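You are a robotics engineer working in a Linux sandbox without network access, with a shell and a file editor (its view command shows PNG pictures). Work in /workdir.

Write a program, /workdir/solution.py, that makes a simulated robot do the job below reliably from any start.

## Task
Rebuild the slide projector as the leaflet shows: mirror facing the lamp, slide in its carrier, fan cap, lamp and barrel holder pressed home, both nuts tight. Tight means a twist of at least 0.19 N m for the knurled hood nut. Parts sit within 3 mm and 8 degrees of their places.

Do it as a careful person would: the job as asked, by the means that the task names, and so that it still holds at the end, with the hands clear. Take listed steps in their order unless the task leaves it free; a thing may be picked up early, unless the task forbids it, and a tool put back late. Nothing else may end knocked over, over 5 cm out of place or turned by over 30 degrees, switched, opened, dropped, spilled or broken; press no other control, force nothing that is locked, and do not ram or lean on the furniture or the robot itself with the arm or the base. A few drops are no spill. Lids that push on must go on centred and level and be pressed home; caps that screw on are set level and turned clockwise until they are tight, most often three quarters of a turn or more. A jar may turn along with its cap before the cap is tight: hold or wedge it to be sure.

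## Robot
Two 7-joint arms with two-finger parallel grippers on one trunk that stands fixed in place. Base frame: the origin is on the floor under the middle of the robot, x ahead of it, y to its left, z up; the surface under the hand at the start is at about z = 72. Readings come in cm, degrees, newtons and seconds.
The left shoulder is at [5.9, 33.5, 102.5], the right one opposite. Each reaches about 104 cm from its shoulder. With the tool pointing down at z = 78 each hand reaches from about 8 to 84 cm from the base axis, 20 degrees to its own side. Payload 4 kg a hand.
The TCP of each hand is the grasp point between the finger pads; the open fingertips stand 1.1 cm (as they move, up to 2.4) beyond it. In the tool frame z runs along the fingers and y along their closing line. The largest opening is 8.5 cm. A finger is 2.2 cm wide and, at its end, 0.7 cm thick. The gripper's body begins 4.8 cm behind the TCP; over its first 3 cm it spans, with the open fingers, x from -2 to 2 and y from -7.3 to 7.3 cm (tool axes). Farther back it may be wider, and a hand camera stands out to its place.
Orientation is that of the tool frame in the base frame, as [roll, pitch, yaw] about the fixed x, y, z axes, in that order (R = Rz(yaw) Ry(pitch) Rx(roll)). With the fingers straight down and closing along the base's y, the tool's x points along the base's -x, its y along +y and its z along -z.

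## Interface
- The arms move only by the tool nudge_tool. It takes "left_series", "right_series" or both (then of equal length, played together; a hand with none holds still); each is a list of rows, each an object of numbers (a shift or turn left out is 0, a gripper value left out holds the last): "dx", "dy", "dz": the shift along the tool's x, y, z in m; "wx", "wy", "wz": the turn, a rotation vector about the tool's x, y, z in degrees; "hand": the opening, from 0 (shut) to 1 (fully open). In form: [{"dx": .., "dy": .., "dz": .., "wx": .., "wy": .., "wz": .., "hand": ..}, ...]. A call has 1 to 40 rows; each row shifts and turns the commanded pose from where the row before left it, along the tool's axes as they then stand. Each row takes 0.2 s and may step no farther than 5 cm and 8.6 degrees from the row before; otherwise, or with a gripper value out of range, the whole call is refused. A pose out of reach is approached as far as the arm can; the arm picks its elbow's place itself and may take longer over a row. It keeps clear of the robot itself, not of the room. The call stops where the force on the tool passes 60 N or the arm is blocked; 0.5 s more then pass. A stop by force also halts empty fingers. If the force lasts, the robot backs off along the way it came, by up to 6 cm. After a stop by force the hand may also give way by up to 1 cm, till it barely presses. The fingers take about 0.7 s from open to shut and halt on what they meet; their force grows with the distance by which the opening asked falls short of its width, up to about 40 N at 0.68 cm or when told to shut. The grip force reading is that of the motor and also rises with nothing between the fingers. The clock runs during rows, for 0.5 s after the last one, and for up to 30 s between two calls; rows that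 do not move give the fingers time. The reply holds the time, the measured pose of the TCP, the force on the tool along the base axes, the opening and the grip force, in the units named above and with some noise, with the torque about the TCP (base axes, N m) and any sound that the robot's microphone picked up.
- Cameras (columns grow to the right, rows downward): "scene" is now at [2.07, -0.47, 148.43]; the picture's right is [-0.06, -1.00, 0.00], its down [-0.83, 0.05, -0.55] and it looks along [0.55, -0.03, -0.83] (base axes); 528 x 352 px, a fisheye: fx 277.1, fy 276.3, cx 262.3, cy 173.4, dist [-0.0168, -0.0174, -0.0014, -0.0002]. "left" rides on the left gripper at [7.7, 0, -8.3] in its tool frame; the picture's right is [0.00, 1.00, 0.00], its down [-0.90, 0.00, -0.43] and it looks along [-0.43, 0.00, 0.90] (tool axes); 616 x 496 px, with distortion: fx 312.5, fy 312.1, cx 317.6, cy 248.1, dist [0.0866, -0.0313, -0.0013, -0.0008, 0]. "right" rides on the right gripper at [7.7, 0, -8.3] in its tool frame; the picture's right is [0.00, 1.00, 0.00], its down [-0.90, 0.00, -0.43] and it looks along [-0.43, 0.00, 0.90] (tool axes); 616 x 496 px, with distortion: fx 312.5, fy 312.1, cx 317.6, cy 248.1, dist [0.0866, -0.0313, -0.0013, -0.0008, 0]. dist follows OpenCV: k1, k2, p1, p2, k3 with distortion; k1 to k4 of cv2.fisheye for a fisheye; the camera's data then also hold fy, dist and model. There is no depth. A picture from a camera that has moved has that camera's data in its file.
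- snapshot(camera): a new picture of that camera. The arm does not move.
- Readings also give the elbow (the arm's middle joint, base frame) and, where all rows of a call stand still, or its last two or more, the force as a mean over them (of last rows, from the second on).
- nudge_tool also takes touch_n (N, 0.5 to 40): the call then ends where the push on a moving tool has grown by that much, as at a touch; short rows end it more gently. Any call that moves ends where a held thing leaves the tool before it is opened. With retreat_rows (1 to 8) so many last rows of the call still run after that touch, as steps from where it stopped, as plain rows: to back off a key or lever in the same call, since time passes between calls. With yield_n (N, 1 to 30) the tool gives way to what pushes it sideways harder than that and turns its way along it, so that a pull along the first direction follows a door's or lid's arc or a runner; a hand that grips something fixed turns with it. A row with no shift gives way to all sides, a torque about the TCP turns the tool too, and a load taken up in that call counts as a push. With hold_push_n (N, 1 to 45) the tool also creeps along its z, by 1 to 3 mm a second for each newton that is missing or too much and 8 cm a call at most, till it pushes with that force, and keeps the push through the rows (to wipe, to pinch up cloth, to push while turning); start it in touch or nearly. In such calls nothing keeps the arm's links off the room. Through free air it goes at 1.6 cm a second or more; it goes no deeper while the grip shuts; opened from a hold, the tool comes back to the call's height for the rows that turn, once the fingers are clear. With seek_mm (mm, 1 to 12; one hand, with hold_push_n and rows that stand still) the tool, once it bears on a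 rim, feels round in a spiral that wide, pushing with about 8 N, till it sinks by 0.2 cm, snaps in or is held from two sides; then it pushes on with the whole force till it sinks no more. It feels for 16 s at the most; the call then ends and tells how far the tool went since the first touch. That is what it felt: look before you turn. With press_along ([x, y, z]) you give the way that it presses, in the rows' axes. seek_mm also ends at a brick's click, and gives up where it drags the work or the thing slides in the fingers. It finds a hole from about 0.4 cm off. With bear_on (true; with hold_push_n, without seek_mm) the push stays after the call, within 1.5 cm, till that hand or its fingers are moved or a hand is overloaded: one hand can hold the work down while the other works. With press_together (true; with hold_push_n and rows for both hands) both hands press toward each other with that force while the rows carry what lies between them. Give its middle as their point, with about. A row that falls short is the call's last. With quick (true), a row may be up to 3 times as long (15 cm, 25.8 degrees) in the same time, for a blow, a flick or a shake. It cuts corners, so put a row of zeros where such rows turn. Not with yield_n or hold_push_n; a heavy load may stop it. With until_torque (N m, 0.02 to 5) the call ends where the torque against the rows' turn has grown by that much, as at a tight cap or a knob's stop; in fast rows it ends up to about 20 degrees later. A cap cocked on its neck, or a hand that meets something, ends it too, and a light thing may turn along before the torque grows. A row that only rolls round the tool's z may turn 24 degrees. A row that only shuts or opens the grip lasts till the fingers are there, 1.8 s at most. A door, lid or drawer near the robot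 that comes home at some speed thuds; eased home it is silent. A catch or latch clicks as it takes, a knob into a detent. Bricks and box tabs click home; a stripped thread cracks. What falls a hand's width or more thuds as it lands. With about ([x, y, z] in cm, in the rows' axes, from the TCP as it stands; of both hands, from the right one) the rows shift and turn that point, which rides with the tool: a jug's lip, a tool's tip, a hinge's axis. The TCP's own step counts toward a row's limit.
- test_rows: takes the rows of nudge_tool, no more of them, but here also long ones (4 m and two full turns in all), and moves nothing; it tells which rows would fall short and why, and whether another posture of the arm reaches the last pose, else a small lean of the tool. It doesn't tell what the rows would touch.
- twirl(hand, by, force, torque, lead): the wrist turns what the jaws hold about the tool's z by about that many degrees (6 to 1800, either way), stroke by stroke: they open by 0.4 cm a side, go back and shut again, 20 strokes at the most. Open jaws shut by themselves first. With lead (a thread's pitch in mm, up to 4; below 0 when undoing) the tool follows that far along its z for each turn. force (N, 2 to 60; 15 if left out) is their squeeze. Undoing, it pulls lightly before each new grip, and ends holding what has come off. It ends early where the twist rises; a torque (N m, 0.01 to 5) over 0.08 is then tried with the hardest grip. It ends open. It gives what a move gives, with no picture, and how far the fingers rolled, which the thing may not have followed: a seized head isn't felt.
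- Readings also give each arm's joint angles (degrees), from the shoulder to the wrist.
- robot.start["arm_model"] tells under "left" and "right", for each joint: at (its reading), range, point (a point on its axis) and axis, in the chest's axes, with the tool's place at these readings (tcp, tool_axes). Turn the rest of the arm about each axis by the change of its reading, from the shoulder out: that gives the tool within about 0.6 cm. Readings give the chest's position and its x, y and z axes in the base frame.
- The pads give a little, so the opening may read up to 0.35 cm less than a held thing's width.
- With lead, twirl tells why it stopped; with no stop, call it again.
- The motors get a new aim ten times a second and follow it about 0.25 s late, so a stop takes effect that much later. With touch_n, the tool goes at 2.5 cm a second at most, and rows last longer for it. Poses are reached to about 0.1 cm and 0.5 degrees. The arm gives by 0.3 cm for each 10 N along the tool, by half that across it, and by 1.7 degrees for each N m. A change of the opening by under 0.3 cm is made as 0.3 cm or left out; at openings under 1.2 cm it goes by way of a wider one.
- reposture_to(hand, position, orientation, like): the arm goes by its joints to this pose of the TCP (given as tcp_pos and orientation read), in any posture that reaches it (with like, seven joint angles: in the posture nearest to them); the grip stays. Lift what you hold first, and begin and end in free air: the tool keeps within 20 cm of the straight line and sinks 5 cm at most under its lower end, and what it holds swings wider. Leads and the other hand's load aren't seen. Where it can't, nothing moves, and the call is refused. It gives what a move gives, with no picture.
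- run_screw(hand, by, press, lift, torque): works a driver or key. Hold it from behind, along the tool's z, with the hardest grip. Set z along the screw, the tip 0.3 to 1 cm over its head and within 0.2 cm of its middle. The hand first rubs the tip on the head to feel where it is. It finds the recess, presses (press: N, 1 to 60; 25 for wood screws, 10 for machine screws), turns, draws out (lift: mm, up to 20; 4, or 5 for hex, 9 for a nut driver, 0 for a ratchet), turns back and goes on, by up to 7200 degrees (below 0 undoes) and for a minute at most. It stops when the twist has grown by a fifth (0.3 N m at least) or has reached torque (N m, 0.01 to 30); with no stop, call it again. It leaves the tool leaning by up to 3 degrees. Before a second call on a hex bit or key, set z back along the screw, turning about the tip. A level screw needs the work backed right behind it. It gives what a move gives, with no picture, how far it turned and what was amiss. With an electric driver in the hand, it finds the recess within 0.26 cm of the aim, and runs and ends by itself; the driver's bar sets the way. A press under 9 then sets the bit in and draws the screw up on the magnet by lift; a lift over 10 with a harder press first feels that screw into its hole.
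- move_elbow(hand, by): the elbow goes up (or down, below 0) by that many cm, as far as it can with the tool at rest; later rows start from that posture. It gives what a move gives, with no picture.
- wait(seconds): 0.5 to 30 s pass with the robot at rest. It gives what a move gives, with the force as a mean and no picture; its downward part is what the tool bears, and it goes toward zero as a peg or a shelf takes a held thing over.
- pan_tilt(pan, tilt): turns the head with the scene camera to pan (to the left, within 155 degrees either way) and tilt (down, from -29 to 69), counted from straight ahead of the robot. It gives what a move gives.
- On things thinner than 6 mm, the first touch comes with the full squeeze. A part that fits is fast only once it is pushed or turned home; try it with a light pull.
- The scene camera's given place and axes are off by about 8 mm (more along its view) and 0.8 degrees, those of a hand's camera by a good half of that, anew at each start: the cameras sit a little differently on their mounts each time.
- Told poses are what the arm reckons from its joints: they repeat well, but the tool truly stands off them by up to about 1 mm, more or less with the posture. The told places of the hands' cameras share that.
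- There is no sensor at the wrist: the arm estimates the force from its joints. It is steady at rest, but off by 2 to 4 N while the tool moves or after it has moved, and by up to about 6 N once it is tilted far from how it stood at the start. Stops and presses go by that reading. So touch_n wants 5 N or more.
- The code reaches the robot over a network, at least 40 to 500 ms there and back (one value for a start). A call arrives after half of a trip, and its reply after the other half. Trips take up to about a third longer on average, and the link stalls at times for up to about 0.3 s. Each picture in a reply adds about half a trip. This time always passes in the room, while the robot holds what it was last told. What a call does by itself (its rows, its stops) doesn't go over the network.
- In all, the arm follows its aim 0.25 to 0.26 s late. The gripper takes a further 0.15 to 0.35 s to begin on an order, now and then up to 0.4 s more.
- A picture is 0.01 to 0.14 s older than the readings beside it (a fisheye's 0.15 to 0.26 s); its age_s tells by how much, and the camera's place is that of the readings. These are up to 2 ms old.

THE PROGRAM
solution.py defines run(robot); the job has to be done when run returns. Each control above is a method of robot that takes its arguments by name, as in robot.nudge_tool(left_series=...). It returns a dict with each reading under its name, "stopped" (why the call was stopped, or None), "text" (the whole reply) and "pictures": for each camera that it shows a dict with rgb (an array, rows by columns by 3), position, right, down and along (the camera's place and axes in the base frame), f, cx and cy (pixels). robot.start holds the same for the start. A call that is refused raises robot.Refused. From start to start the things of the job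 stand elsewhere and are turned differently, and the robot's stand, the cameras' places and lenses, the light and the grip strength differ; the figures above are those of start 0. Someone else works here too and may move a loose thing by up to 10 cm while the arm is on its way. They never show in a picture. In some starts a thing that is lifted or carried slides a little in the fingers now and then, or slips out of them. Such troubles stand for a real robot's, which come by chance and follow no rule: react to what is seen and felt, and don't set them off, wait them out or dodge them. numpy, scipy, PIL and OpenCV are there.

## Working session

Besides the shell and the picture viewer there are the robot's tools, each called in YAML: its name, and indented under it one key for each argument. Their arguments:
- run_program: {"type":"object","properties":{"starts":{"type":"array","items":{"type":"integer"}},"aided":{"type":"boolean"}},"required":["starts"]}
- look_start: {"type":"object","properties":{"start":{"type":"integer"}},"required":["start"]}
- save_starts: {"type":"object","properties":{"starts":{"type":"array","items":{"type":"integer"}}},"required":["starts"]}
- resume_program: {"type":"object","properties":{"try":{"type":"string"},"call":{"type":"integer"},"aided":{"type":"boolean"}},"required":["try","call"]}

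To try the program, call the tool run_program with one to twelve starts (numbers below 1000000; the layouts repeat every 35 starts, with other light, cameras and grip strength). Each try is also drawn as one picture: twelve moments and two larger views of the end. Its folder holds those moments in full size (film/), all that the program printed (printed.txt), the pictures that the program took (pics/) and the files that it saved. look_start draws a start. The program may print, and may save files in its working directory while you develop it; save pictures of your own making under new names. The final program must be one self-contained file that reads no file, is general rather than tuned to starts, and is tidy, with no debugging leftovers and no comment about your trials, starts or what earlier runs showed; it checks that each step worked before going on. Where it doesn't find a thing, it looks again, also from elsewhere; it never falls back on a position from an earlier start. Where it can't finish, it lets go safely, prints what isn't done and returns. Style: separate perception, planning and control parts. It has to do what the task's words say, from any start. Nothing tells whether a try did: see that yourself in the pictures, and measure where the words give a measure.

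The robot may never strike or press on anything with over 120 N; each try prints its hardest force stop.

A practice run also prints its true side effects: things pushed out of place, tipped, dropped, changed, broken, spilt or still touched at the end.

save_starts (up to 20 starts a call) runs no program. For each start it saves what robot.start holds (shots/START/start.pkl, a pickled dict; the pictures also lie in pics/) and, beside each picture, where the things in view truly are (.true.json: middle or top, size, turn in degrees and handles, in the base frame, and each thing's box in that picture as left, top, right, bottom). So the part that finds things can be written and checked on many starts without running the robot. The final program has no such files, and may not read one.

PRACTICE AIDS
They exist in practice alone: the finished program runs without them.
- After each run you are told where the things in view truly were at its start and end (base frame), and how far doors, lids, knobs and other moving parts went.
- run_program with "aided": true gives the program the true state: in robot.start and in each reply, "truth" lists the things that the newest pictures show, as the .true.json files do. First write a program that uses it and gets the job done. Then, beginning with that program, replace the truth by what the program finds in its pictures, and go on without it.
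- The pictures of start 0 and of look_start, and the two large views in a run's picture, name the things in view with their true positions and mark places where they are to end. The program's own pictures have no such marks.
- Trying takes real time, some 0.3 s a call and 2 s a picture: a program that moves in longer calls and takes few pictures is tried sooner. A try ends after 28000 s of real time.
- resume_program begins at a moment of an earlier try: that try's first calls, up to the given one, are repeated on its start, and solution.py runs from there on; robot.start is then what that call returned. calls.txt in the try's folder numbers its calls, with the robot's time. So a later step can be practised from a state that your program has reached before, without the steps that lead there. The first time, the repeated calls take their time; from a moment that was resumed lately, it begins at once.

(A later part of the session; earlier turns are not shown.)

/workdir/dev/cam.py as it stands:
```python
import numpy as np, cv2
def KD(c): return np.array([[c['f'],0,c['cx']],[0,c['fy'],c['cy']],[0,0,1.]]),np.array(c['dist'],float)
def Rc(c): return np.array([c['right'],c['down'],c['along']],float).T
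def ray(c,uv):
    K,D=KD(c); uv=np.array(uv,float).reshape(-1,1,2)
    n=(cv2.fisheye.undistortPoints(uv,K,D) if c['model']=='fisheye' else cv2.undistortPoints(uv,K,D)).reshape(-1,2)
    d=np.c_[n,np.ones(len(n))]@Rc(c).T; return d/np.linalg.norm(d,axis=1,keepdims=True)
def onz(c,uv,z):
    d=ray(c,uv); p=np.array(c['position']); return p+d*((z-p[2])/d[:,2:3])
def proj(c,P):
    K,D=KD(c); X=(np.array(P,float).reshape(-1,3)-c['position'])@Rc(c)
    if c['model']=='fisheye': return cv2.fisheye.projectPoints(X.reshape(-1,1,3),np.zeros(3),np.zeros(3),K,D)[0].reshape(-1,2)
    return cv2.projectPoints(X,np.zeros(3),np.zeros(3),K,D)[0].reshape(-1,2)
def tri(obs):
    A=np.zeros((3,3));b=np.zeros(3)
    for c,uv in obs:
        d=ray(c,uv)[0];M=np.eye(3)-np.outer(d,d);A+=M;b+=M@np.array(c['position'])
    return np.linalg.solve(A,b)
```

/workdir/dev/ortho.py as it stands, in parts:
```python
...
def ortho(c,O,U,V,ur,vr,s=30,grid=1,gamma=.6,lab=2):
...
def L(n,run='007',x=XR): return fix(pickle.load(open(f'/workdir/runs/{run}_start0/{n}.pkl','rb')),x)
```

View /workdir/dev/m.png

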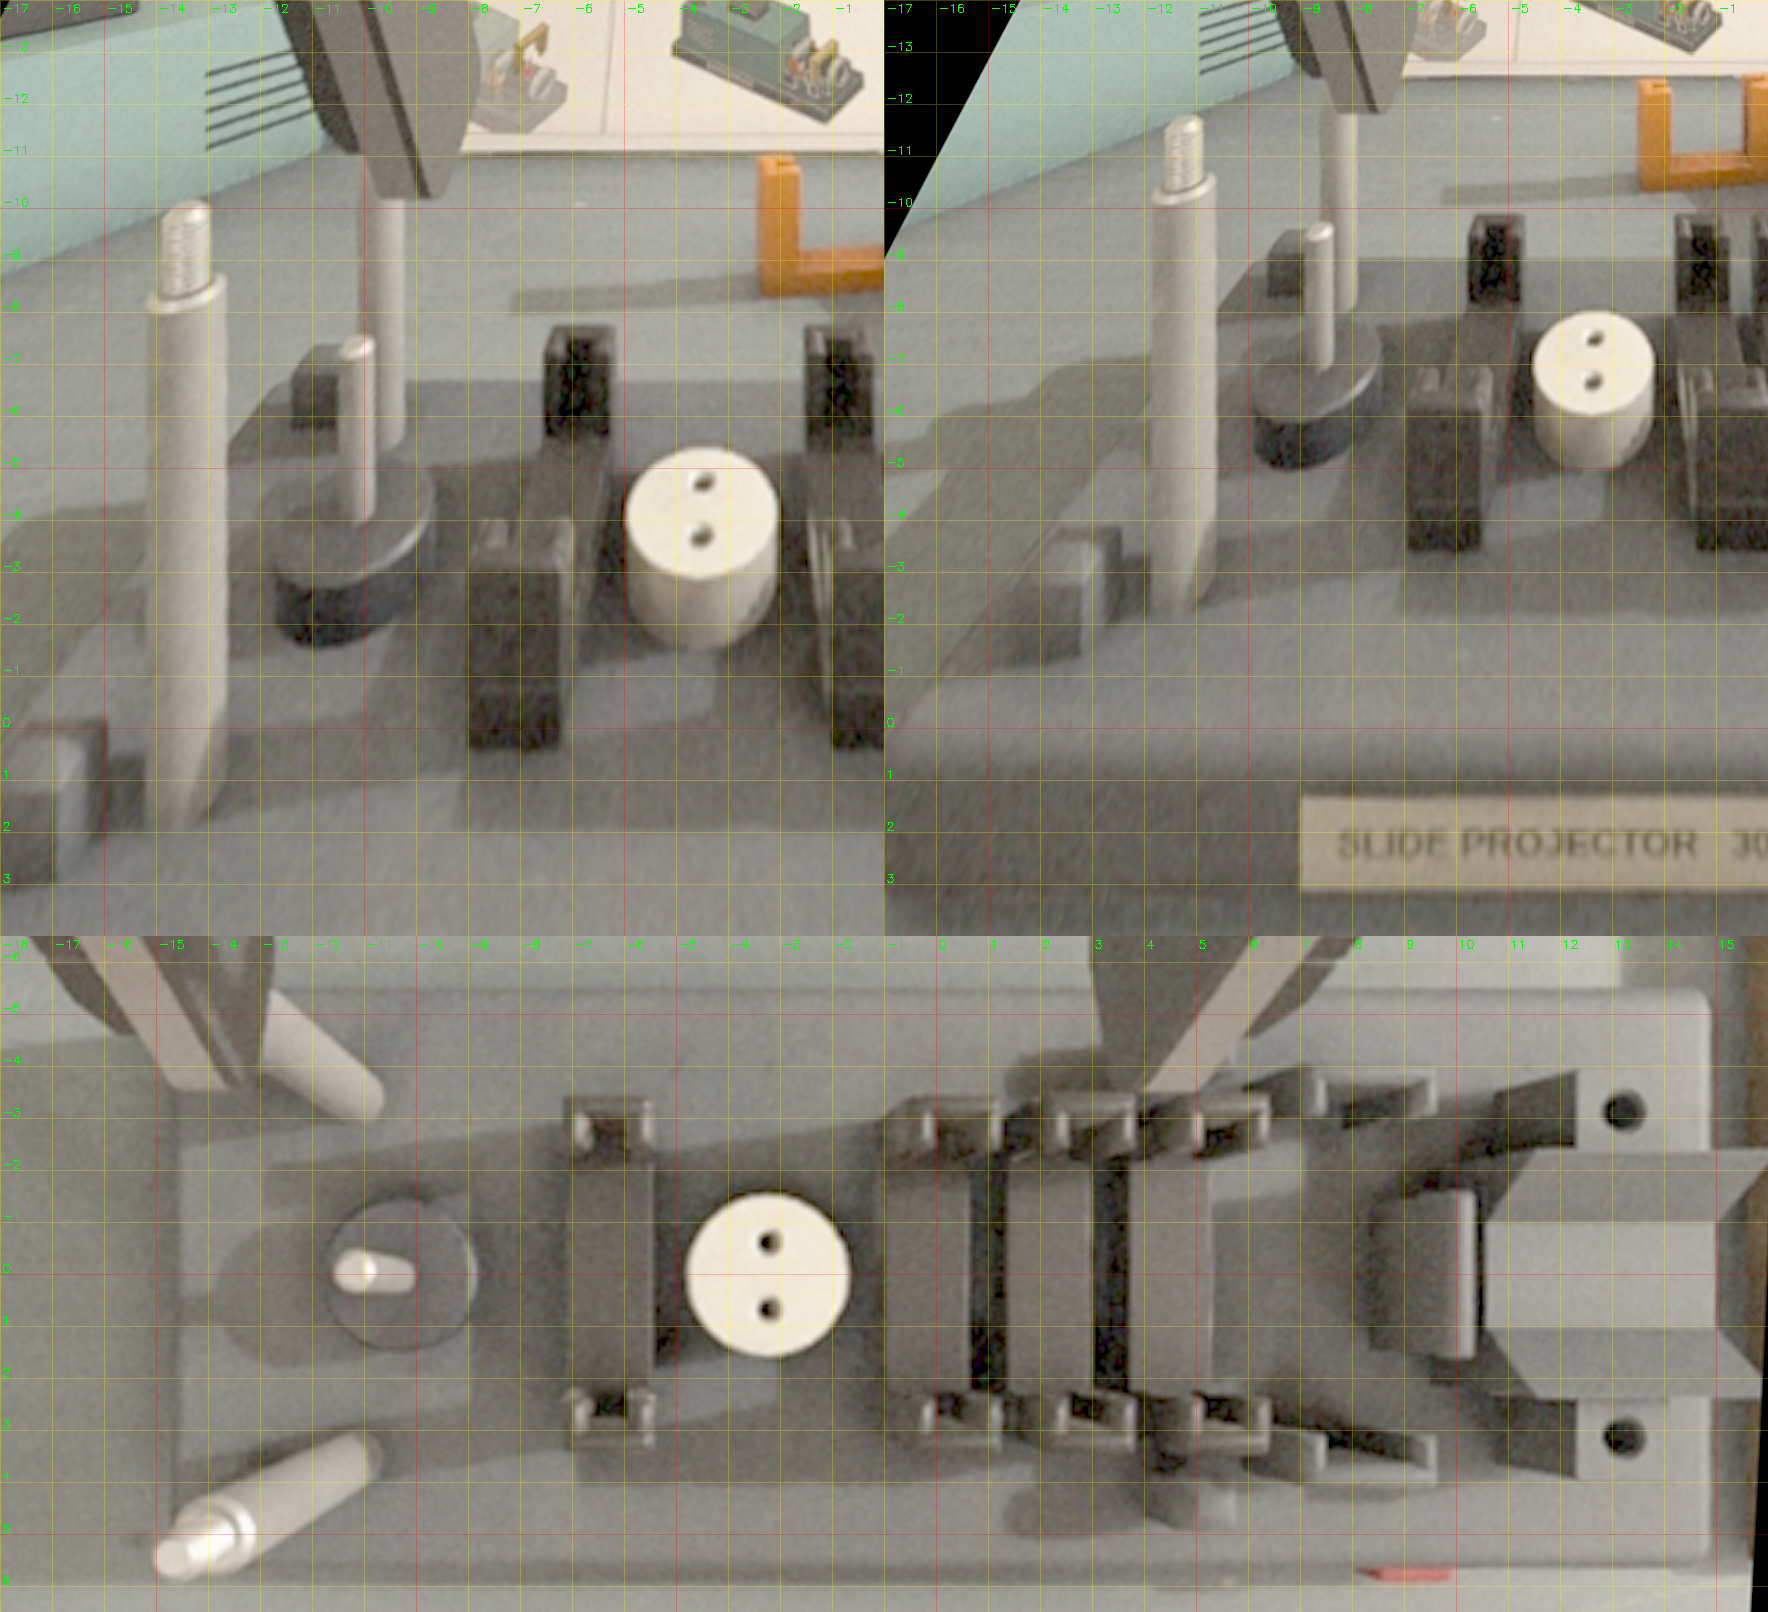

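```bash
mkdir -p /workdir/src; cd /workdir/src; cat > 00_head.py <<'E'
"""Rebuild the slide projector in the order of its leaflet.

The file has five parts:
  geometry    poses, convex solids and the shapes of the parts, the base and the gripper
  perception  finds those shapes in the hand cameras' pictures and fits their poses
  planning    arm kinematics, clearances and the choice of hand, grasp and way
  control     moves the arms, picks parts up and seats them
  job         the leaflet's steps, each checked before the next begins

Lengths are in cm, angles in degrees, forces in newtons; poses are 4 x 4 matrices.
"""
from dataclasses import dataclass, field, replace
from functools import lru_cache
from itertools import product

import cv2
import numpy as np
from scipy.spatial import ConvexHull
from scipy.spatial.transform import Rotation

E
cat > 10_geometry.py <<'E'

# ======================================================================================
# Geometry: poses and solids
# ======================================================================================

X, Y, Z = np.eye(3)


def unit(v):
    v = np.asarray(v, float)
    return v / np.maximum(np.linalg.norm(v, axis=-1, keepdims=True), 1e-12)


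def pose_of(position=(0, 0, 0), rotation=None):
    pose = np.eye(4)
    pose[:3, 3] = position
    if rotation is not None:
        pose[:3, :3] = rotation
    return pose


def shift(x=0.0, y=0.0, z=0.0):
    return pose_of((x, y, z))


def turn(axis, degrees=1.0):
    """The rotation by the rotation vector axis * degrees, as a pose."""
    return pose_of(rotation=Rotation.from_rotvec(np.multiply(axis, degrees), degrees=True).as_matrix())


def inverse(pose):
    return pose_of(-pose[:3, 3] @ pose[:3, :3], pose[:3, :3].T)


def apply(pose, points):
    return np.asarray(points, float) @ pose[:3, :3].T + pose[:3, 3]


def rotation_vector(pose):
    return Rotation.from_matrix(pose[..., :3, :3]).as_rotvec(degrees=True)


def offset_between(start, end):
    """Shift and rotation vector, in the outer frame's axes, that take start to end."""
    return np.r_[end[:3, 3] - start[:3, 3], rotation_vector(end[:3, :3] @ start[:3, :3].T)]


def offset_by(pose, offset):
    """The pose shifted and turned about its own origin; undoes offset_between."""
    return pose_of(pose[:3, 3] + offset[:3], turn(offset[3:])[:3, :3] @ pose[:3, :3])


def apart(a, b):
    """Distance and angle between two poses."""
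    offset = offset_between(a, b)
    return np.linalg.norm(offset[:3]), np.linalg.norm(offset[3:])


def angle_between(a, b):
    return np.degrees(np.arccos(np.clip(unit(a) @ unit(b), -1, 1)))


class Solid:
    """The convex hull of some points, in one colour."""

    def __init__(self, points, colour):
        self.points, self.colour = np.asarray(points, float), colour
        self.hull = ConvexHull(self.points)
        _, first = np.unique(self.hull.equations.round(4) + 0.0, axis=0, return_index=True)
        self.planes = self.hull.equations[first]

    def edges(self):
        """Each edge as its two corners' indices and the normals of its two faces."""
        normals = self.hull.equations[:, :3]
        for face, (corners, neighbours) in enumerate(zip(self.hull.simplices, self.hull.neighbors)):
            for k, other in enumerate(neighbours):
                if other > face and normals[face] @ normals[other] < 0.9999:
                    yield corners[k - 1], corners[k - 2], normals[face], normals[other]


def box(xs, ys, zs, colour):
    """A box from its extents; a single number stands for plus and minus that much."""
    return Solid(list(product(*[(-e, e) if np.isscalar(e) else e for e in (xs, ys, zs)])), colour)


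def lathe(profile, colour, at=(0, 0), sides=32):
    """A body of revolution about an upright axis, from (z, radius) pairs."""
    angles = np.arange(sides) * 2 * np.pi / sides
    return Solid([(at[0] + r * np.cos(a), at[1] + r * np.sin(a), z) for z, r in profile for a in angles], colour)


def rod(zs, radius, colour, at=(0, 0), sides=32):
    return lathe([(z, radius) for z in zs], colour, at, sides)


def spot(z, radius, colour="hole", at=(0, 0)):
    """A hole or a pane, drawn as a flat disc on a face."""
    return rod((z - 0.012, z + 0.012), radius, colour, at, sides=24)


def moved(pose, solids):
    return [Solid(apply(pose, s.points), s.colour) for s in solids]


def mirrored(solids):
    """The solids together with their mirror images across y = 0."""
    return solids + [Solid(s.points * (1, -1, 1), s.colour) for s in solids]


class Shape:
    """A union of solids, with points sampled along its edges and over its skin."""

    def __init__(self, solids, spacing):
        self.solids, self.spacing = solids, spacing
        self.planes = np.vstack([s.planes for s in solids])
        self.firsts = np.cumsum([0] + [len(s.planes) for s in solids[:-1]])
        self.colours = np.array([s.colour for s in solids])
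        self.corners = np.vstack([s.points for s in solids])
        self.middle = (self.corners.min(0) + self.corners.max(0)) / 2
        self.radius = np.linalg.norm(self.corners - self.middle, axis=1).max()

    def depths(self, points):
        """How far each point lies outside each solid; below zero it is inside."""
        return np.maximum.reduceat(points @ self.planes[:, :3].T + self.planes[:, 3], self.firsts, axis=1)

    def distance(self, points):
        return self.depths(points).min(1)

    def hides(self, eye, points, margin):
        """Whether the shape, grown by margin, stands between the eye and each point."""
        normals = self.planes[:, :3].astype(np.float32)
        at_eye = (normals @ eye + self.planes[:, 3] - margin).astype(np.float32)
        slope = (points - eye).astype(np.float32) @ normals.T
        slope[slope == 0] = 1e-9
        crossing = -at_eye / slope
        enter = np.maximum.reduceat(np.where(slope < 0, crossing, 0), self.firsts, axis=1)
        leave = np.minimum.reduceat(np.where(slope > 0, crossing, 1), self.firsts, axis=1)
        return (np.maximum(enter, 0) < np.minimum(leave, 1)).any(1)

    @property
    @lru_cache(maxsize=None)
    def outline(self):
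        """Edge samples: points, tangents, the normals on both sides, lengths and solids."""
        rows = []
        for index, solid in enumerate(self.solids):
            for a, b, left, right in solid.edges():
                start, run = solid.points[a], solid.points[b] - solid.points[a]
                length = np.linalg.norm(run)
                count = max(1, round(length / self.spacing))
                if length > 0.03:
                    rows += [np.r_[start + run * (k + 0.5) / count, run / length, left, right, length / count, index]
                             for k in range(count)]
        rows = np.array(rows)
        keep = self.distance(rows[:, :3]) > -0.02
        for face, other in ((rows[:, 6:9], rows[:, 9:12]), (rows[:, 9:12], rows[:, 6:9])):
            beyond = rows[:, :3] + 0.04 * unit(other - face * (other * face).sum(1, keepdims=True))
            same_colour = self.colours[rows[:, 13].astype(int), None] == self.colours
            goes_on = ((self.depths(beyond - 0.005 * face) < 0) & same_colour).any(1)
            sharp = (face * other).sum(1) < 0.8
            keep &= ~(sharp & goes_on & (self.distance(beyond + 0.005 * face) > 0))
        rows = rows[keep]
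        return rows[:, :3], rows[:, 3:6], rows[:, 6:9], rows[:, 9:12], rows[:, 12], rows[:, 13].astype(int)

    @property
    @lru_cache(maxsize=None)
    def skin(self):
        """Points spread evenly over the outside, with their normals and colours."""
        random = np.random.default_rng(0)
        points, normals, colours = [], [], []
        for solid in self.solids:
            triangles = solid.points[solid.hull.simplices]
            areas = np.linalg.norm(np.cross(triangles[:, 1] - triangles[:, 0], triangles[:, 2] - triangles[:, 0]), axis=1) / 2
            count = int(areas.sum() / (1.5 * self.spacing) ** 2) + 1
            chosen = np.searchsorted(np.cumsum(areas), (np.arange(count) + 0.5) / count * areas.sum())
            points.append(np.einsum("nk,nkd->nd", random.dirichlet((1, 1, 1), count), triangles[chosen]))
            normals.append(solid.hull.equations[chosen, :3])
            colours += [solid.colour] * count
        points, normals = np.vstack(points), np.vstack(normals)
        outside = self.distance(points + 0.005 * normals) > 0
        return points[outside], normals[outside], np.array(colours)[outside]

E
cat > 30_edges.py <<'E'

# ======================================================================================
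# Perception: views and the fitting of a shape's edges to them
# ======================================================================================

CAMERA_IN_TOOL = shift(7.7, 0, -8.35) @ turn(Y, -25.5) @ turn(Z, 90)


class Camera:
    """A hand camera and what has been learnt about how it sits on its mount."""

    def __init__(self):
        self.mount = CAMERA_IN_TOOL.copy()


class View:
    """One picture of a hand camera, with the tool's pose and opening when it was taken."""

    def __init__(self, picture, camera, gap):
        self.camera, self.gap, self.rgb = camera, gap, picture["rgb"]
        axes = np.column_stack([picture["right"], picture["down"], picture["along"]])
        self.tool = pose_of(picture["position"], Rotation.from_matrix(axes).as_matrix()) @ inverse(CAMERA_IN_TOOL)
        self.focal = np.array([picture["f"], picture.get("fy", picture["f"])])
        self.centre = np.array([picture["cx"], picture["cy"]])
        self.distortion = np.array(picture["dist"], float)
        self.size = np.array(self.rgb.shape[1::-1])
        self.tone = cv2.GaussianBlur(np.sqrt(self.rgb.astype(np.float32) + 6) * 16, (0, 0), 0.6)

    @property
    def pose(self):
        return self.tool @ self.camera.mount

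    @property
    def eye(self):
        return self.pose[:3, 3]

    def project(self, points):
        """Pixels of points; those far outside the field of view get (-100, -100)."""
        local = apply(inverse(self.pose), points)
        x, y = np.moveaxis(local[..., :2] / np.maximum(local[..., 2:], 1e-3), -1, 0)
        k1, k2, p1, p2, k3 = self.distortion
        r2 = np.minimum(x * x + y * y, 2.5)
        gain = 1 + r2 * (k1 + r2 * (k2 + r2 * k3))
        bent = np.stack([x * gain + 2 * p1 * x * y + p2 * (r2 + 2 * x * x),
                         y * gain + 2 * p2 * x * y + p1 * (r2 + 2 * y * y)], -1)
        return np.where(r2[..., None] < 2.5, bent * self.focal + self.centre, -100.0)

    def rays(self, pixels):
        matrix = np.array([[self.focal[0], 0, self.centre[0]], [0, self.focal[1], self.centre[1]], [0, 0, 1]])
        flat = cv2.undistortPoints(np.asarray(pixels, float).reshape(-1, 1, 2), matrix, self.distortion)[:, 0]
        return unit(np.c_[flat, np.ones(len(flat))] @ self.pose[:3, :3].T)

    def on_level(self, pixels, z):
        """Where the rays through these pixels meet the level z."""
        rays = self.rays(pixels)
        return self.eye + rays * (z - self.eye[2]) / np.minimum(rays[:, 2:], -1e-3)

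    def inside(self, pixels, border=3):
        return ((pixels >= border) & (pixels < self.size - border)).all(-1)

    def in_sight(self, points, others):
        """Whether points are in the picture and hidden by none of the (shape, pose, margin)."""
        seen = self.inside(self.project(points))
        for shape, pose, margin in others:
            index = np.flatnonzero(seen)
            eye, local = apply(inverse(pose), self.eye), apply(inverse(pose), points[index])
            run = local - eye
            nearest = np.clip(run @ (shape.middle - eye) / (run * run).sum(1), 0, 1)
            near = np.linalg.norm(eye + nearest[:, None] * run - shape.middle, axis=1) < shape.radius + 0.3
            if near.any():
                seen[index[near]] = ~shape.hides(eye, local[near], margin)
        return seen


def sample(image, pixels):
    """An image's values at a (rows, columns, 2) array of pixel positions."""
    pixels = pixels.astype(np.float32)
    return cv2.remap(image, pixels[..., 0], pixels[..., 1], cv2.INTER_LINEAR, borderMode=cv2.BORDER_REPLICATE)


class Contour:
    """Those edge samples of a posed shape that one view can show."""

    def __init__(self, view, shape, pose, others):
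        points, tangents, left, right, lengths, _ = shape.outline
        sight = unit(apply(inverse(pose), view.eye) - points)
        facing_left, facing_right = (left * sight).sum(1), (right * sight).sum(1)
        silhouette = facing_left * facing_right < 0
        crease = ((left * right).sum(1) < 0.8) & (facing_left > 0) & (facing_right > 0)
        foreshortening = np.linalg.norm(np.cross(tangents, sight), axis=1)
        index = np.flatnonzero((silhouette | crease) & (foreshortening > 0.25))
        index = index[view.in_sight(apply(pose, points[index] + 0.03 * sight[index]), [(shape, pose, -0.015)] + others)]
        self.view, self.index = view, index
        self.points, self.tangents, self.silhouette = points[index], tangents[index], silhouette[index]
        ranges = np.linalg.norm(apply(pose, self.points) - view.eye, axis=1)
        self.lengths = lengths[index] * foreshortening[index] * view.focal[0] / ranges

    def match(self, pose, reach):
        """Search across each edge, reach pixels either way, for the picture's edge.

        Returns the samples, the pixel shift per cm of their movement, the offsets found
        in pixels and how much each of them counts.
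        """
        view, points = self.view, apply(pose, self.points)
        pixels = view.project(points)
        motion = np.stack([view.project(points + 0.01 * axis) - pixels for axis in (X, Y, Z)], 1) / 0.01
        along = unit(np.einsum("nd,ndk->nk", self.tangents @ pose[:3, :3].T, motion))
        across = along[:, ::-1] * (1, -1)
        step = max(0.5, reach / 10)
        offsets = np.arange(-int(reach / step) - 2, int(reach / step) + 3) * step
        line = pixels[:, None] + offsets[:, None] * across[:, None]
        profile = sum(sample(view.tone, line + side * along[:, None]) for side in (-1.2, 0, 1.2)) / 3
        slope = np.linalg.norm(profile[:, 2:] - profile[:, :-2], axis=2) / (2 * step) * max(1.0, step)
        before, here, after = slope[:, :-2], slope[:, 1:-1], slope[:, 2:]
        peaks = np.where((here >= before) & (here > after), here, 0)
        best = (peaks * np.exp(-0.5 * (offsets[2:-2] / (0.6 * reach)) ** 2)).argmax(1)
        rows = np.arange(len(best))
        before, here, after = before[rows, best], here[rows, best], after[rows, best]
        vertex = np.clip(0.5 * (before - after) / np.minimum(before - 2 * here + after, -1e-6), -0.5, 0.5)
        contrast = np.maximum(peaks[rows, best] - 2.5, 0)
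        weights = contrast / (contrast + 8) * view.inside(pixels)
        return points, np.einsum("ndk,nk->nd", motion, across), offsets[2:-2][best] + vertex * step, weights


def twist_rows(points, pull, origin):
    """How shifts (cm) and turns (degrees) about origin move the points across their edges."""
    return np.c_[pull, np.radians(np.cross(points - origin, pull))]


def solve_robustly(rows, offsets, weights, prior, prior_offset, spread):
    """The step that best explains the offsets, outliers aside, and its information matrix."""
    step = np.zeros(rows.shape[1])
    for width in (2 * spread, spread, spread):
        trust = weights / (1 + ((offsets - rows @ step) / width) ** 2) ** 2
        information = rows.T @ (rows * trust[:, None]) + prior
        step = np.linalg.solve(information, rows.T @ (trust * offsets) + prior @ prior_offset)
    return step, information

E
cd ../dev; cat > build.sh <<'E'
#!/bin/bash
# build.sh [extra files] -> solution.py ; always also dev/core.py (importable)
cd /workdir; cat src/*.py > dev/core.py; cat dev/core.py "$@" > solution.py
E
chmod +x build.sh; python3 - <<'E'
from ortho import *
O=np.array([0,0,72])
def top(n,c,z,w=4,s=62): return ortho(L(n),[c[0],c[1],z],[0,-1,0],[-1,0,0],(-w,w),(-w,w),s,gamma=.55,lab=1)
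def side(n,c,w=4,s=62,u=None):
    v=L(n); d=np.array([c[0],c[1]])-v['position'][:2]; d/=np.linalg.norm(d)
    u=[d[1],-d[0],0] if u is None else [np.cos(np.radians(u)),np.sin(np.radians(u)),0]
    return ortho(v,[c[0],c[1],72],u,[0,0,-1],(-w,w),(-2*w+2,2),s,gamma=.55,lab=1)
ims=[top('part_11',(36.1,-10.6),73),side('part_13',(36.1,-10.6)),top('part_6',(43,-25),73.2),top('part_9',(43,-25),73.2),
 top('part_3',(56.6,-40.2),74),side('part_1',(59.4,-25.4),2,124),side('part_7',(45.2,-20.4),2,124),top('far_0',(67.8,-11.8),74.2),
 side('far_1',(68.8,-4.4),u=-82),top('far_0',(68.8,-4.4),76.6),side('far_2',(67.8,-11.8)),top('part_0',(62,-29),73.5,12.8,19.375)]
ims=[cv2.resize(i,(470,470)) for i in ims]
cv2.imwrite('m.png',np.vstack([np.hstack(ims[i:i+4]) for i in (0,4,8)]))
E
```

```text
(no output)
```

View /workdir/dev/m.png

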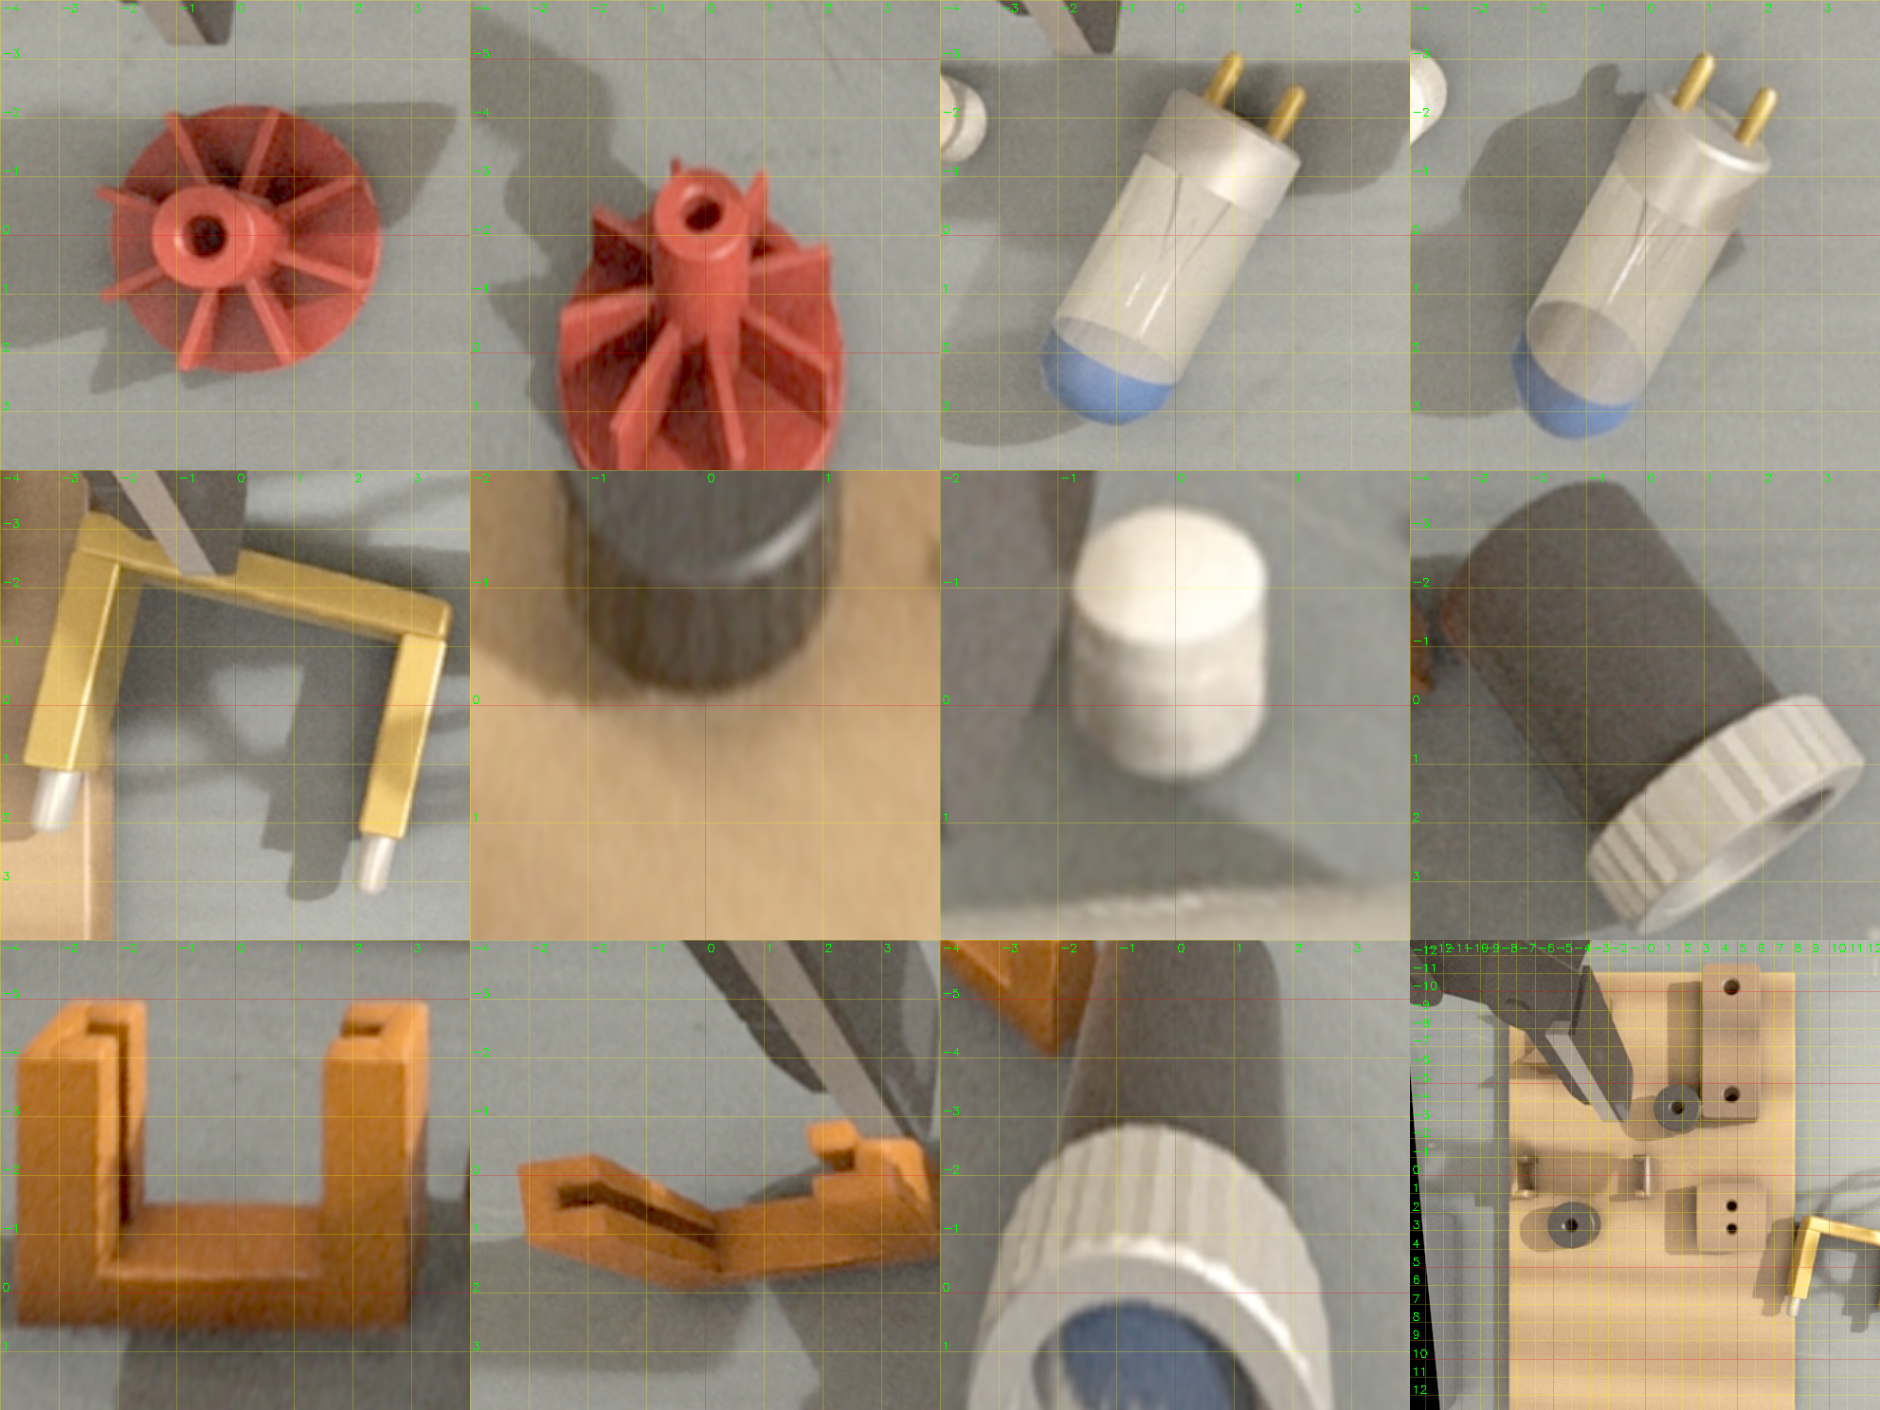

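```bash
cd /workdir/dev; ./build.sh; cat > dimfit.py <<'E'
import pickle,glob,sys
from core import *
def loadv(f,cam,gap=8.51): 
    v=View(pickle.load(open(f,'rb')),cam,gap); v.name=f.split('/')[-1][:-4]; return v
def tip(g): return np.interp(g,[0,1.72,3.43,5.12,6.83,8.51],[2.43,2.43,2.32,2.09,1.68,1.11])
def fing(p):
    h,t=p['h'],p['tip']
    return mirrored([box(p['w'],(h,h+p['th']),(t-p['l'],t),'pad')])
def bones(g):
    h,t=g/2,tip(g)
    return Shape(mirrored([box(.9,(h+.72,h+1.3),(t-4,t-.7),'b'),box(1.9,(h,h+3.2),(t-9,t-3.9),'b')])+[box(2,4.3,(-9,-4.8),'b')],1)
FP=dict(h=4.255,tip=1.11,w=1.1,th=.65,l=3.75)
def attach(shape):
    pts,_,_,_,_,sid=shape.outline; out=np.zeros((len(pts),3))
    for s in np.unique(sid):
        so=shape.solids[s]; E=np.array([(a,b) for a,b,_,_ in so.edges()]); A=so.points[E[:,0]];R=so.points[E[:,1]]-A
        for i in np.flatnonzero(sid==s):
            f=np.clip(((pts[i]-A)*R).sum(1)/(R*R).sum(1),0,1);k=np.linalg.norm(A+f[:,None]*R-pts[i],axis=1).argmin(); out[i]=E[k,0],E[k,1],f[k]
    off=np.cumsum([0]+[len(s.points) for s in shape.solids])[sid]
    return out[:,0].astype(int)+off,out[:,1].astype(int)+off,out[:,2:]
def dimjac(fn,p,free,shape):
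    a,b,f=attach(shape); J=[]
    for k in free:
        d=(np.vstack([s.points for s in fn({**p,k:p[k]+.01})])-shape.corners)/.01; J.append(d[a]*(1-f)+d[b]*f)
    return np.stack(J,1) if J else np.zeros((len(a),0,3))
def overlay(v,cs,scale=2,crop=None,pad=15):
    im=(255*(v.rgb[...,::-1]/255.)**.6).astype(np.uint8); px=np.vstack([v.project(apply(T,c.points)) for c,T in cs])
    if len(px)==0: return np.zeros((10,10,3),np.uint8)
    lo=np.maximum(px.min(0)-pad,0).astype(int);hi=np.minimum(px.max(0)+pad,v.size).astype(int)
    if crop: scale=crop/max(hi-lo)
    im=cv2.resize(im[lo[1]:hi[1],lo[0]:hi[0]],None,fx=scale,fy=scale,interpolation=cv2.INTER_CUBIC)
    for q in (px-lo+.5)*scale-.5: cv2.circle(im,(int(round(q[0]*8)),int(round(q[1]*8))),6,(0,255,0),-1,cv2.LINE_AA,3)
    return im
def sheet(ims,cols,f='/workdir/dev/m.png'):
    H=max(i.shape[0] for i in ims);W=max(i.shape[1] for i in ims)
    ims=[cv2.copyMakeBorder(i,0,H-i.shape[0],0,W-i.shape[1],0) for i in ims]
    while len(ims)%cols: ims.append(np.zeros_like(ims[0]))
    cv2.imwrite(f,np.vstack([np.hstack(ims[i:i+cols]) for i in range(0,len(ims),cols)]))
def dimfit(fn,p,T,views,spacing,fixed=(),cam=False,reaches=(8,6,4,3,3,2,2,2),sig=(1,1,1,5,5,5),others=[],intool=False,dsig=.15):
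    p=dict(p);p0=dict(p);free=[k for k in p if k not in fixed];T0=T.copy();n=len(free)
    for it,reach in enumerate(reaches):
        sh=Shape(fn(p),spacing);D=dimjac(fn,p,free,sh);A=[];B=[];W=[];CS=[]
        for v in views:
            Tv=v.tool@T if intool else T
            occ=[(bones(v.gap),v.tool,.05)]+([] if intool else [(Shape(fing({**FP,'h':v.gap/2,'tip':tip(v.gap)}),1),v.tool,.1)])+others
            c=Contour(v,sh,Tv,occ);CS.append(c)
            if len(c.points)<5: continue
            pts,g,o,w=c.match(Tv,reach)
            Jd=np.einsum('nkd,nd->nk',D[c.index],g@Tv[:3,:3])*(it>=1)
            Ti=inverse(v.tool); gl=g@v.tool[:3,:3]; pl=apply(Ti,pts)
            Jp=twist_rows(pl,gl,T[:3,3]) if intool else twist_rows(pts,g,T[:3,3])
            A.append(np.c_[Jp,-twist_rows(pl,gl,v.camera.mount[:3,3])*cam,Jd]);B.append(o);W.append(w*c.lengths/4)
        A,B,W=np.vstack(A),np.concatenate(B),np.concatenate(W)
        prior=np.diag(1/np.r_[sig,[1,1,1,1,1,1],[dsig]*n]**2.)
        st,I=solve_robustly(A,B,W,prior,np.r_[offset_between(T,T0),np.zeros(6),[p0[k]-p[k] for k in free]],max(.6,reach/3))
        T=offset_by(T,st[:6]); views[0].camera.mount=offset_by(views[0].camera.mount,st[6:12])
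        for k,d in zip(free,st[12:]): p[k]+=d
    sd=np.sqrt(np.diag(np.linalg.inv(I)))
    print('pose',T[:3,3].round(3),Rotation.from_matrix(T[:3,:3]).as_euler('xyz',degrees=True).round(2),'mount',offset_between(CAMERA_IN_TOOL,views[0].camera.mount).round(3),'med res',np.median(abs(B[W>.2])).round(2))
    print(', '.join(f'{k}={p[k]:.2f}'+('?' if s>.04 else '') for k,s in zip(free,sd[12:])))
    return p,T,CS
E
cat > fitbase.py <<'E'
from dimfit import *
def base(p):
    g=type('P',(),p); z=g.deck
    S=[box((g.x0,g.x1),g.w,(g.foot,z),'grey'),rod((z,g.sz),g.sr,'white',(g.sx,0)),rod((z,g.mz),g.mr,'navy',(g.fx,0)),lathe([(g.mz,g.fr),(g.fz-.12,g.fr),(g.fz,g.fr-.12)],'steel',(g.fx,0),16),
       box((g.st0,g.st1),g.stw,(z,g.stz),'grey'),box((g.b0,g.b1),(-g.w-.3,-g.w),(g.bz0,g.bz1),'red'),box((g.l0,g.l1),(-g.w-.02,-g.w),(g.lz0,g.lz1),'white'),box((g.c0,g.c1),g.cw,(z,g.cz),'grey')]
    H=[spot(g.sz,g.shr,at=(g.sx,g.shy)),rod((z,g.pz),g.pr,'steel',(g.px,g.py),24),lathe([(g.pz,g.tr),(g.tz-.2,g.tr),(g.tz,g.tr-.15)],'steel',(g.px,g.py),16),
       box((g.hx-g.hw,g.hx+g.hw),(g.hy0,g.hy1),(z,g.hz),'grey'),spot(g.hz,g.hr,at=(g.hx,g.hy)),
       Solid([(x,y,zz) for x in (g.c0,g.c1) for y,zz in ((g.cv,g.cz),(g.cw,g.cz),(g.cw,g.ct))],'grey'),
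       box((g.gx-g.gw,g.gx+g.gw),(g.gy1,g.gy2),(z,g.gz),'grey'),box((g.gx-g.gw,g.gx-g.gi),(g.gy0,g.gy1),(z,g.gz),'grey'),box((g.gx+g.gi,g.gx+g.gw),(g.gy0,g.gy1),(z,g.gz),'grey')]
    for x,y in ((g.k0,g.ky),(g.k1,g.ky)):
        H.append(Solid([(x+a*r,y+b*r,zz) for a in(-1,1) for b in(-1,1) for zz,r in((z,g.kr),(g.kz,g.kr),(g.kt,g.kr*.4))],'grey'))
    for x in (g.s0,g.s1,g.s2,g.s3):
        S.append(box((x-g.ow,x+g.ow),g.y2,(z,g.floor),'black'))
        H+=[box((x-g.ow,x+g.ow),(g.y1,g.y2),(g.floor,g.top),'black'),box((x-g.ow,x-g.iw),(g.y0,g.y1),(g.floor,g.top),'black'),box((x+g.iw,x+g.ow),(g.y0,g.y1),(g.floor,g.top),'black')]
    return S+mirrored(H)
P=dict(deck=2.5,foot=.4,x0=-14.75,x1=14.75,w=5.6,sz=4.15,sr=1.45,sx=-3.45,mz=3.6,mr=1.4,fx=-10.1,fr=.31,fz=7.4,st0=8.15,st1=8.5,stw=1.35,stz=5.6,b0=8.4,b1=9.9,bz0=.9,bz1=1.8,l0=-8.3,l1=.3,lz0=.8,lz1=1.9,
 c0=9.3,c1=13.5,cw=2.05,cz=4.1,cv=.9,ct=5.3,shr=.22,shy=.6,pz=10.35,pr=.58,px=-11.25,py=3.42,tr=.35,tz=11.75,hx=11.4,hw=.8,hy0=2.05,hy1=3.6,hz=4.8,hr=.34,hy=2.8,gx=6.9,gw=1.1,gi=.75,gy0=2.8,gy1=3.3,gy2=3.7,gz=4.6,
 k0=-13.3,k1=4.2,ky=4.1,kr=.5,kz=3.4,kt=3.9,s0=-6.4,s1=-.45,s2=1.75,s3=3.95,ow=.75,iw=.35,y0=2.0,y1=2.55,y2=2.95,floor=3.45,top=5.9)
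cam=Camera(); cam.mount=cam.mount@shift(.5086,.4523,-.2944)@turn([.2338,-.0693,-.0275])
V=[loadv(f'../runs/007_start0/base_{i}.pkl',cam) for i in range(17)]
T=shift(54.5,-3.25,72)@turn(Z,-90)
p,T,CS=dimfit(base,P,T,V,.3,fixed=('x1',),cam=True,sig=(1,1,.001,.001,.001,3),reaches=(5,5,4,3,3,2,2,2,2))
pickle.dump((p,T,cam.mount),open('base.pkl','wb'))
sheet([overlay(V[i],[(CS[i],T)],1.5) for i in (1,6,8,12)],2)
p,T,CS=dimfit(fing,FP,np.eye(4),V,.15,intool=True,sig=(.3,.3,.001,1,1,1))
E
time python3 fitbase.py
```

```text
pose [54.438 -3.195 72.   ] [ -0.    -0.   -90.03] mount [-0.284  0.488 -0.455  0.034  0.195  0.021] med res 0.43
deck=2.77, foot=0.67, x0=-14.46, w=5.54, sz=4.32, sr=1.42, sx=-3.39, mz=4.06, mr=1.38, fx=-9.98, fr=0.30, fz=7.49, st0=8.28, st1=8.47, stw=1.40, stz=5.57, b0=8.57, b1=9.96?, bz0=1.01, bz1=1.89, l0=-8.27?, l1=0.35, lz0=0.82, lz1=2.24, c0=9.19, c1=13.22, cw=2.06, cz=4.54, cv=0.92, ct=5.64, shr=0.18, shy=0.60, pz=10.49, pr=0.50, px=-10.98, py=3.40, tr=0.31, tz=11.84, hx=11.21, hw=0.80, hy0=2.05, hy1=3.52, hz=4.99, hr=0.31, hy=2.80, gx=6.80, gw=1.14, gi=0.75, gy0=2.75, gy1=3.24, gy2=3.64, gz=5.09, k0=-13.11, k1=4.33, ky=3.99, kr=0.51, kz=3.72, kt=4.00, s0=-6.18, s1=-0.48, s2=1.72, s3=3.91, ow=0.75, iw=0.35, y0=2.05, y1=2.54, y2=2.93, floor=4.03, top=5.89
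pose [ 0.09   0.028 -0.   ] [ 0.3  -0.04  0.37] mount [-0.284  0.488 -0.455  0.034  0.195  0.021] med res 0.16
h=4.28?, tip=1.11?, w=1.20, th=0.50, l=3.77?
real	0m12.734s
user	0m17.677s
sys	0m0.433s
```

View /workdir/dev/m.png

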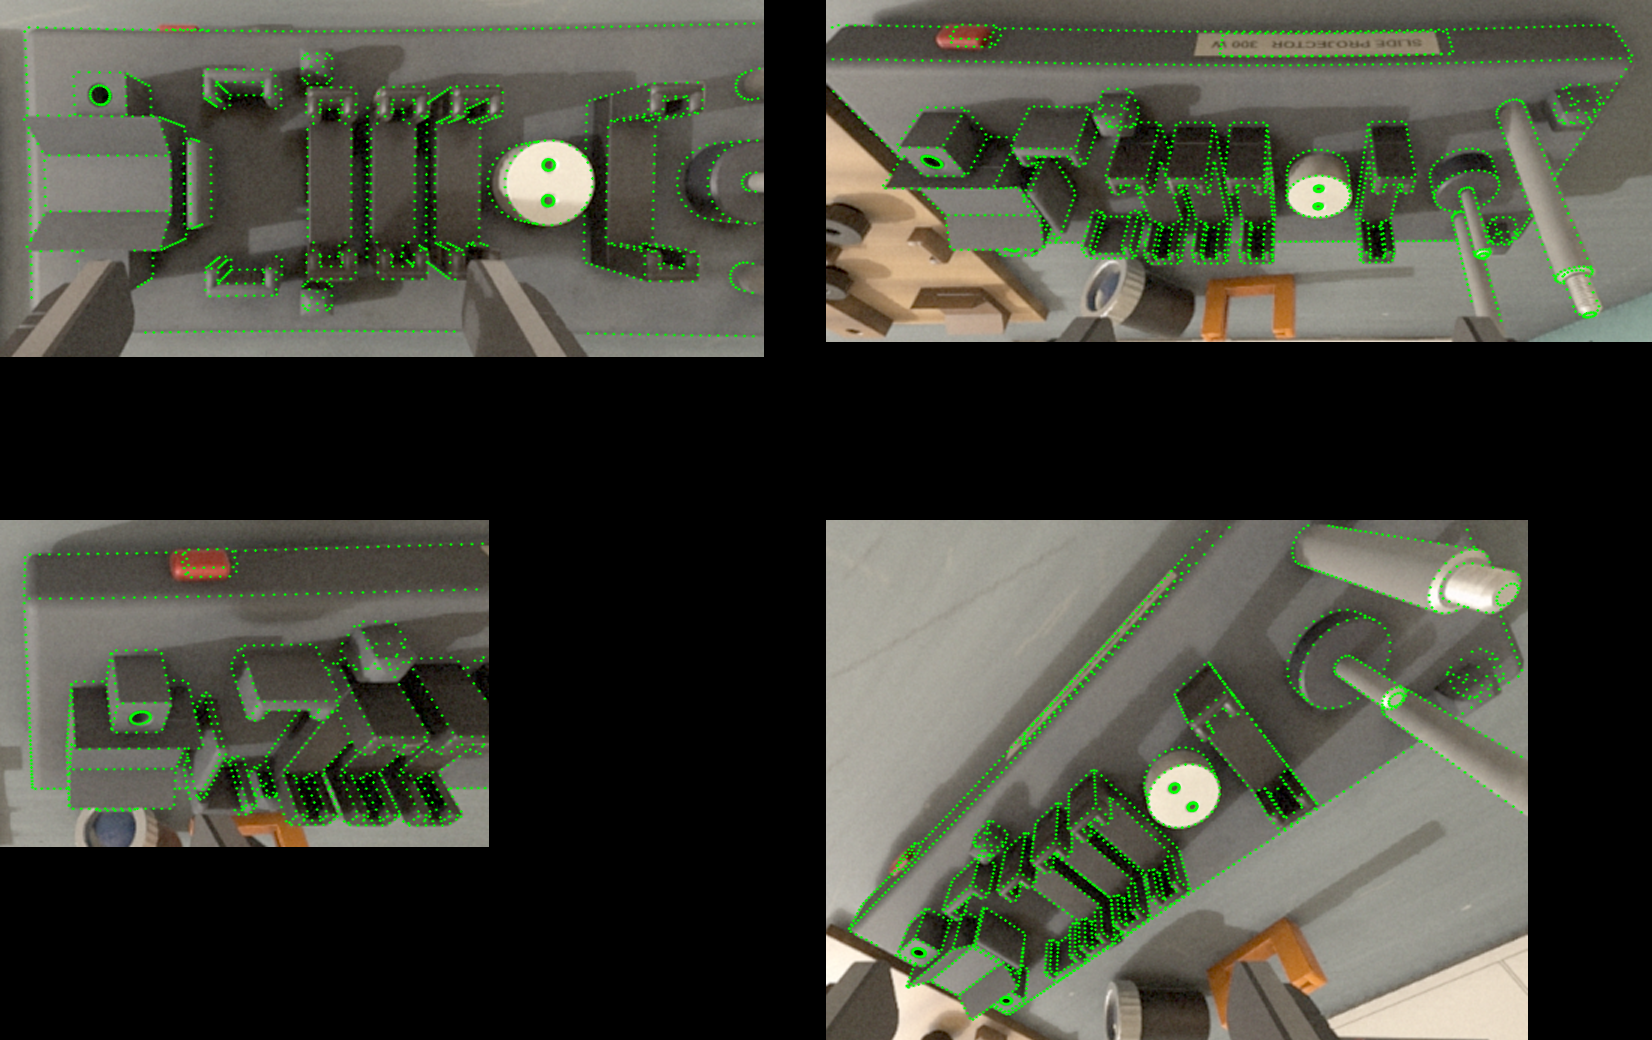

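```bash
cd /workdir/dev; cat > fitfing.py <<'E'
from dimfit import *
p,T,m=pickle.load(open('base.pkl','rb')); cam=Camera(); cam.mount=m
V=[loadv(f'../runs/007_start0/part_{i}.pkl',cam) for i in (1,11)]
sh=Shape(fing(FP),.15)
ims=[]
for v in V:
  for s in (0,1):
    one=Shape([sh.solids[s]],.15); ims.append(overlay(v,[(Contour(v,one,v.tool,[]),v.tool)],crop=700,pad=25))
sheet(ims,4)
E
python3 fitfing.py
```

```text
(no output)
```

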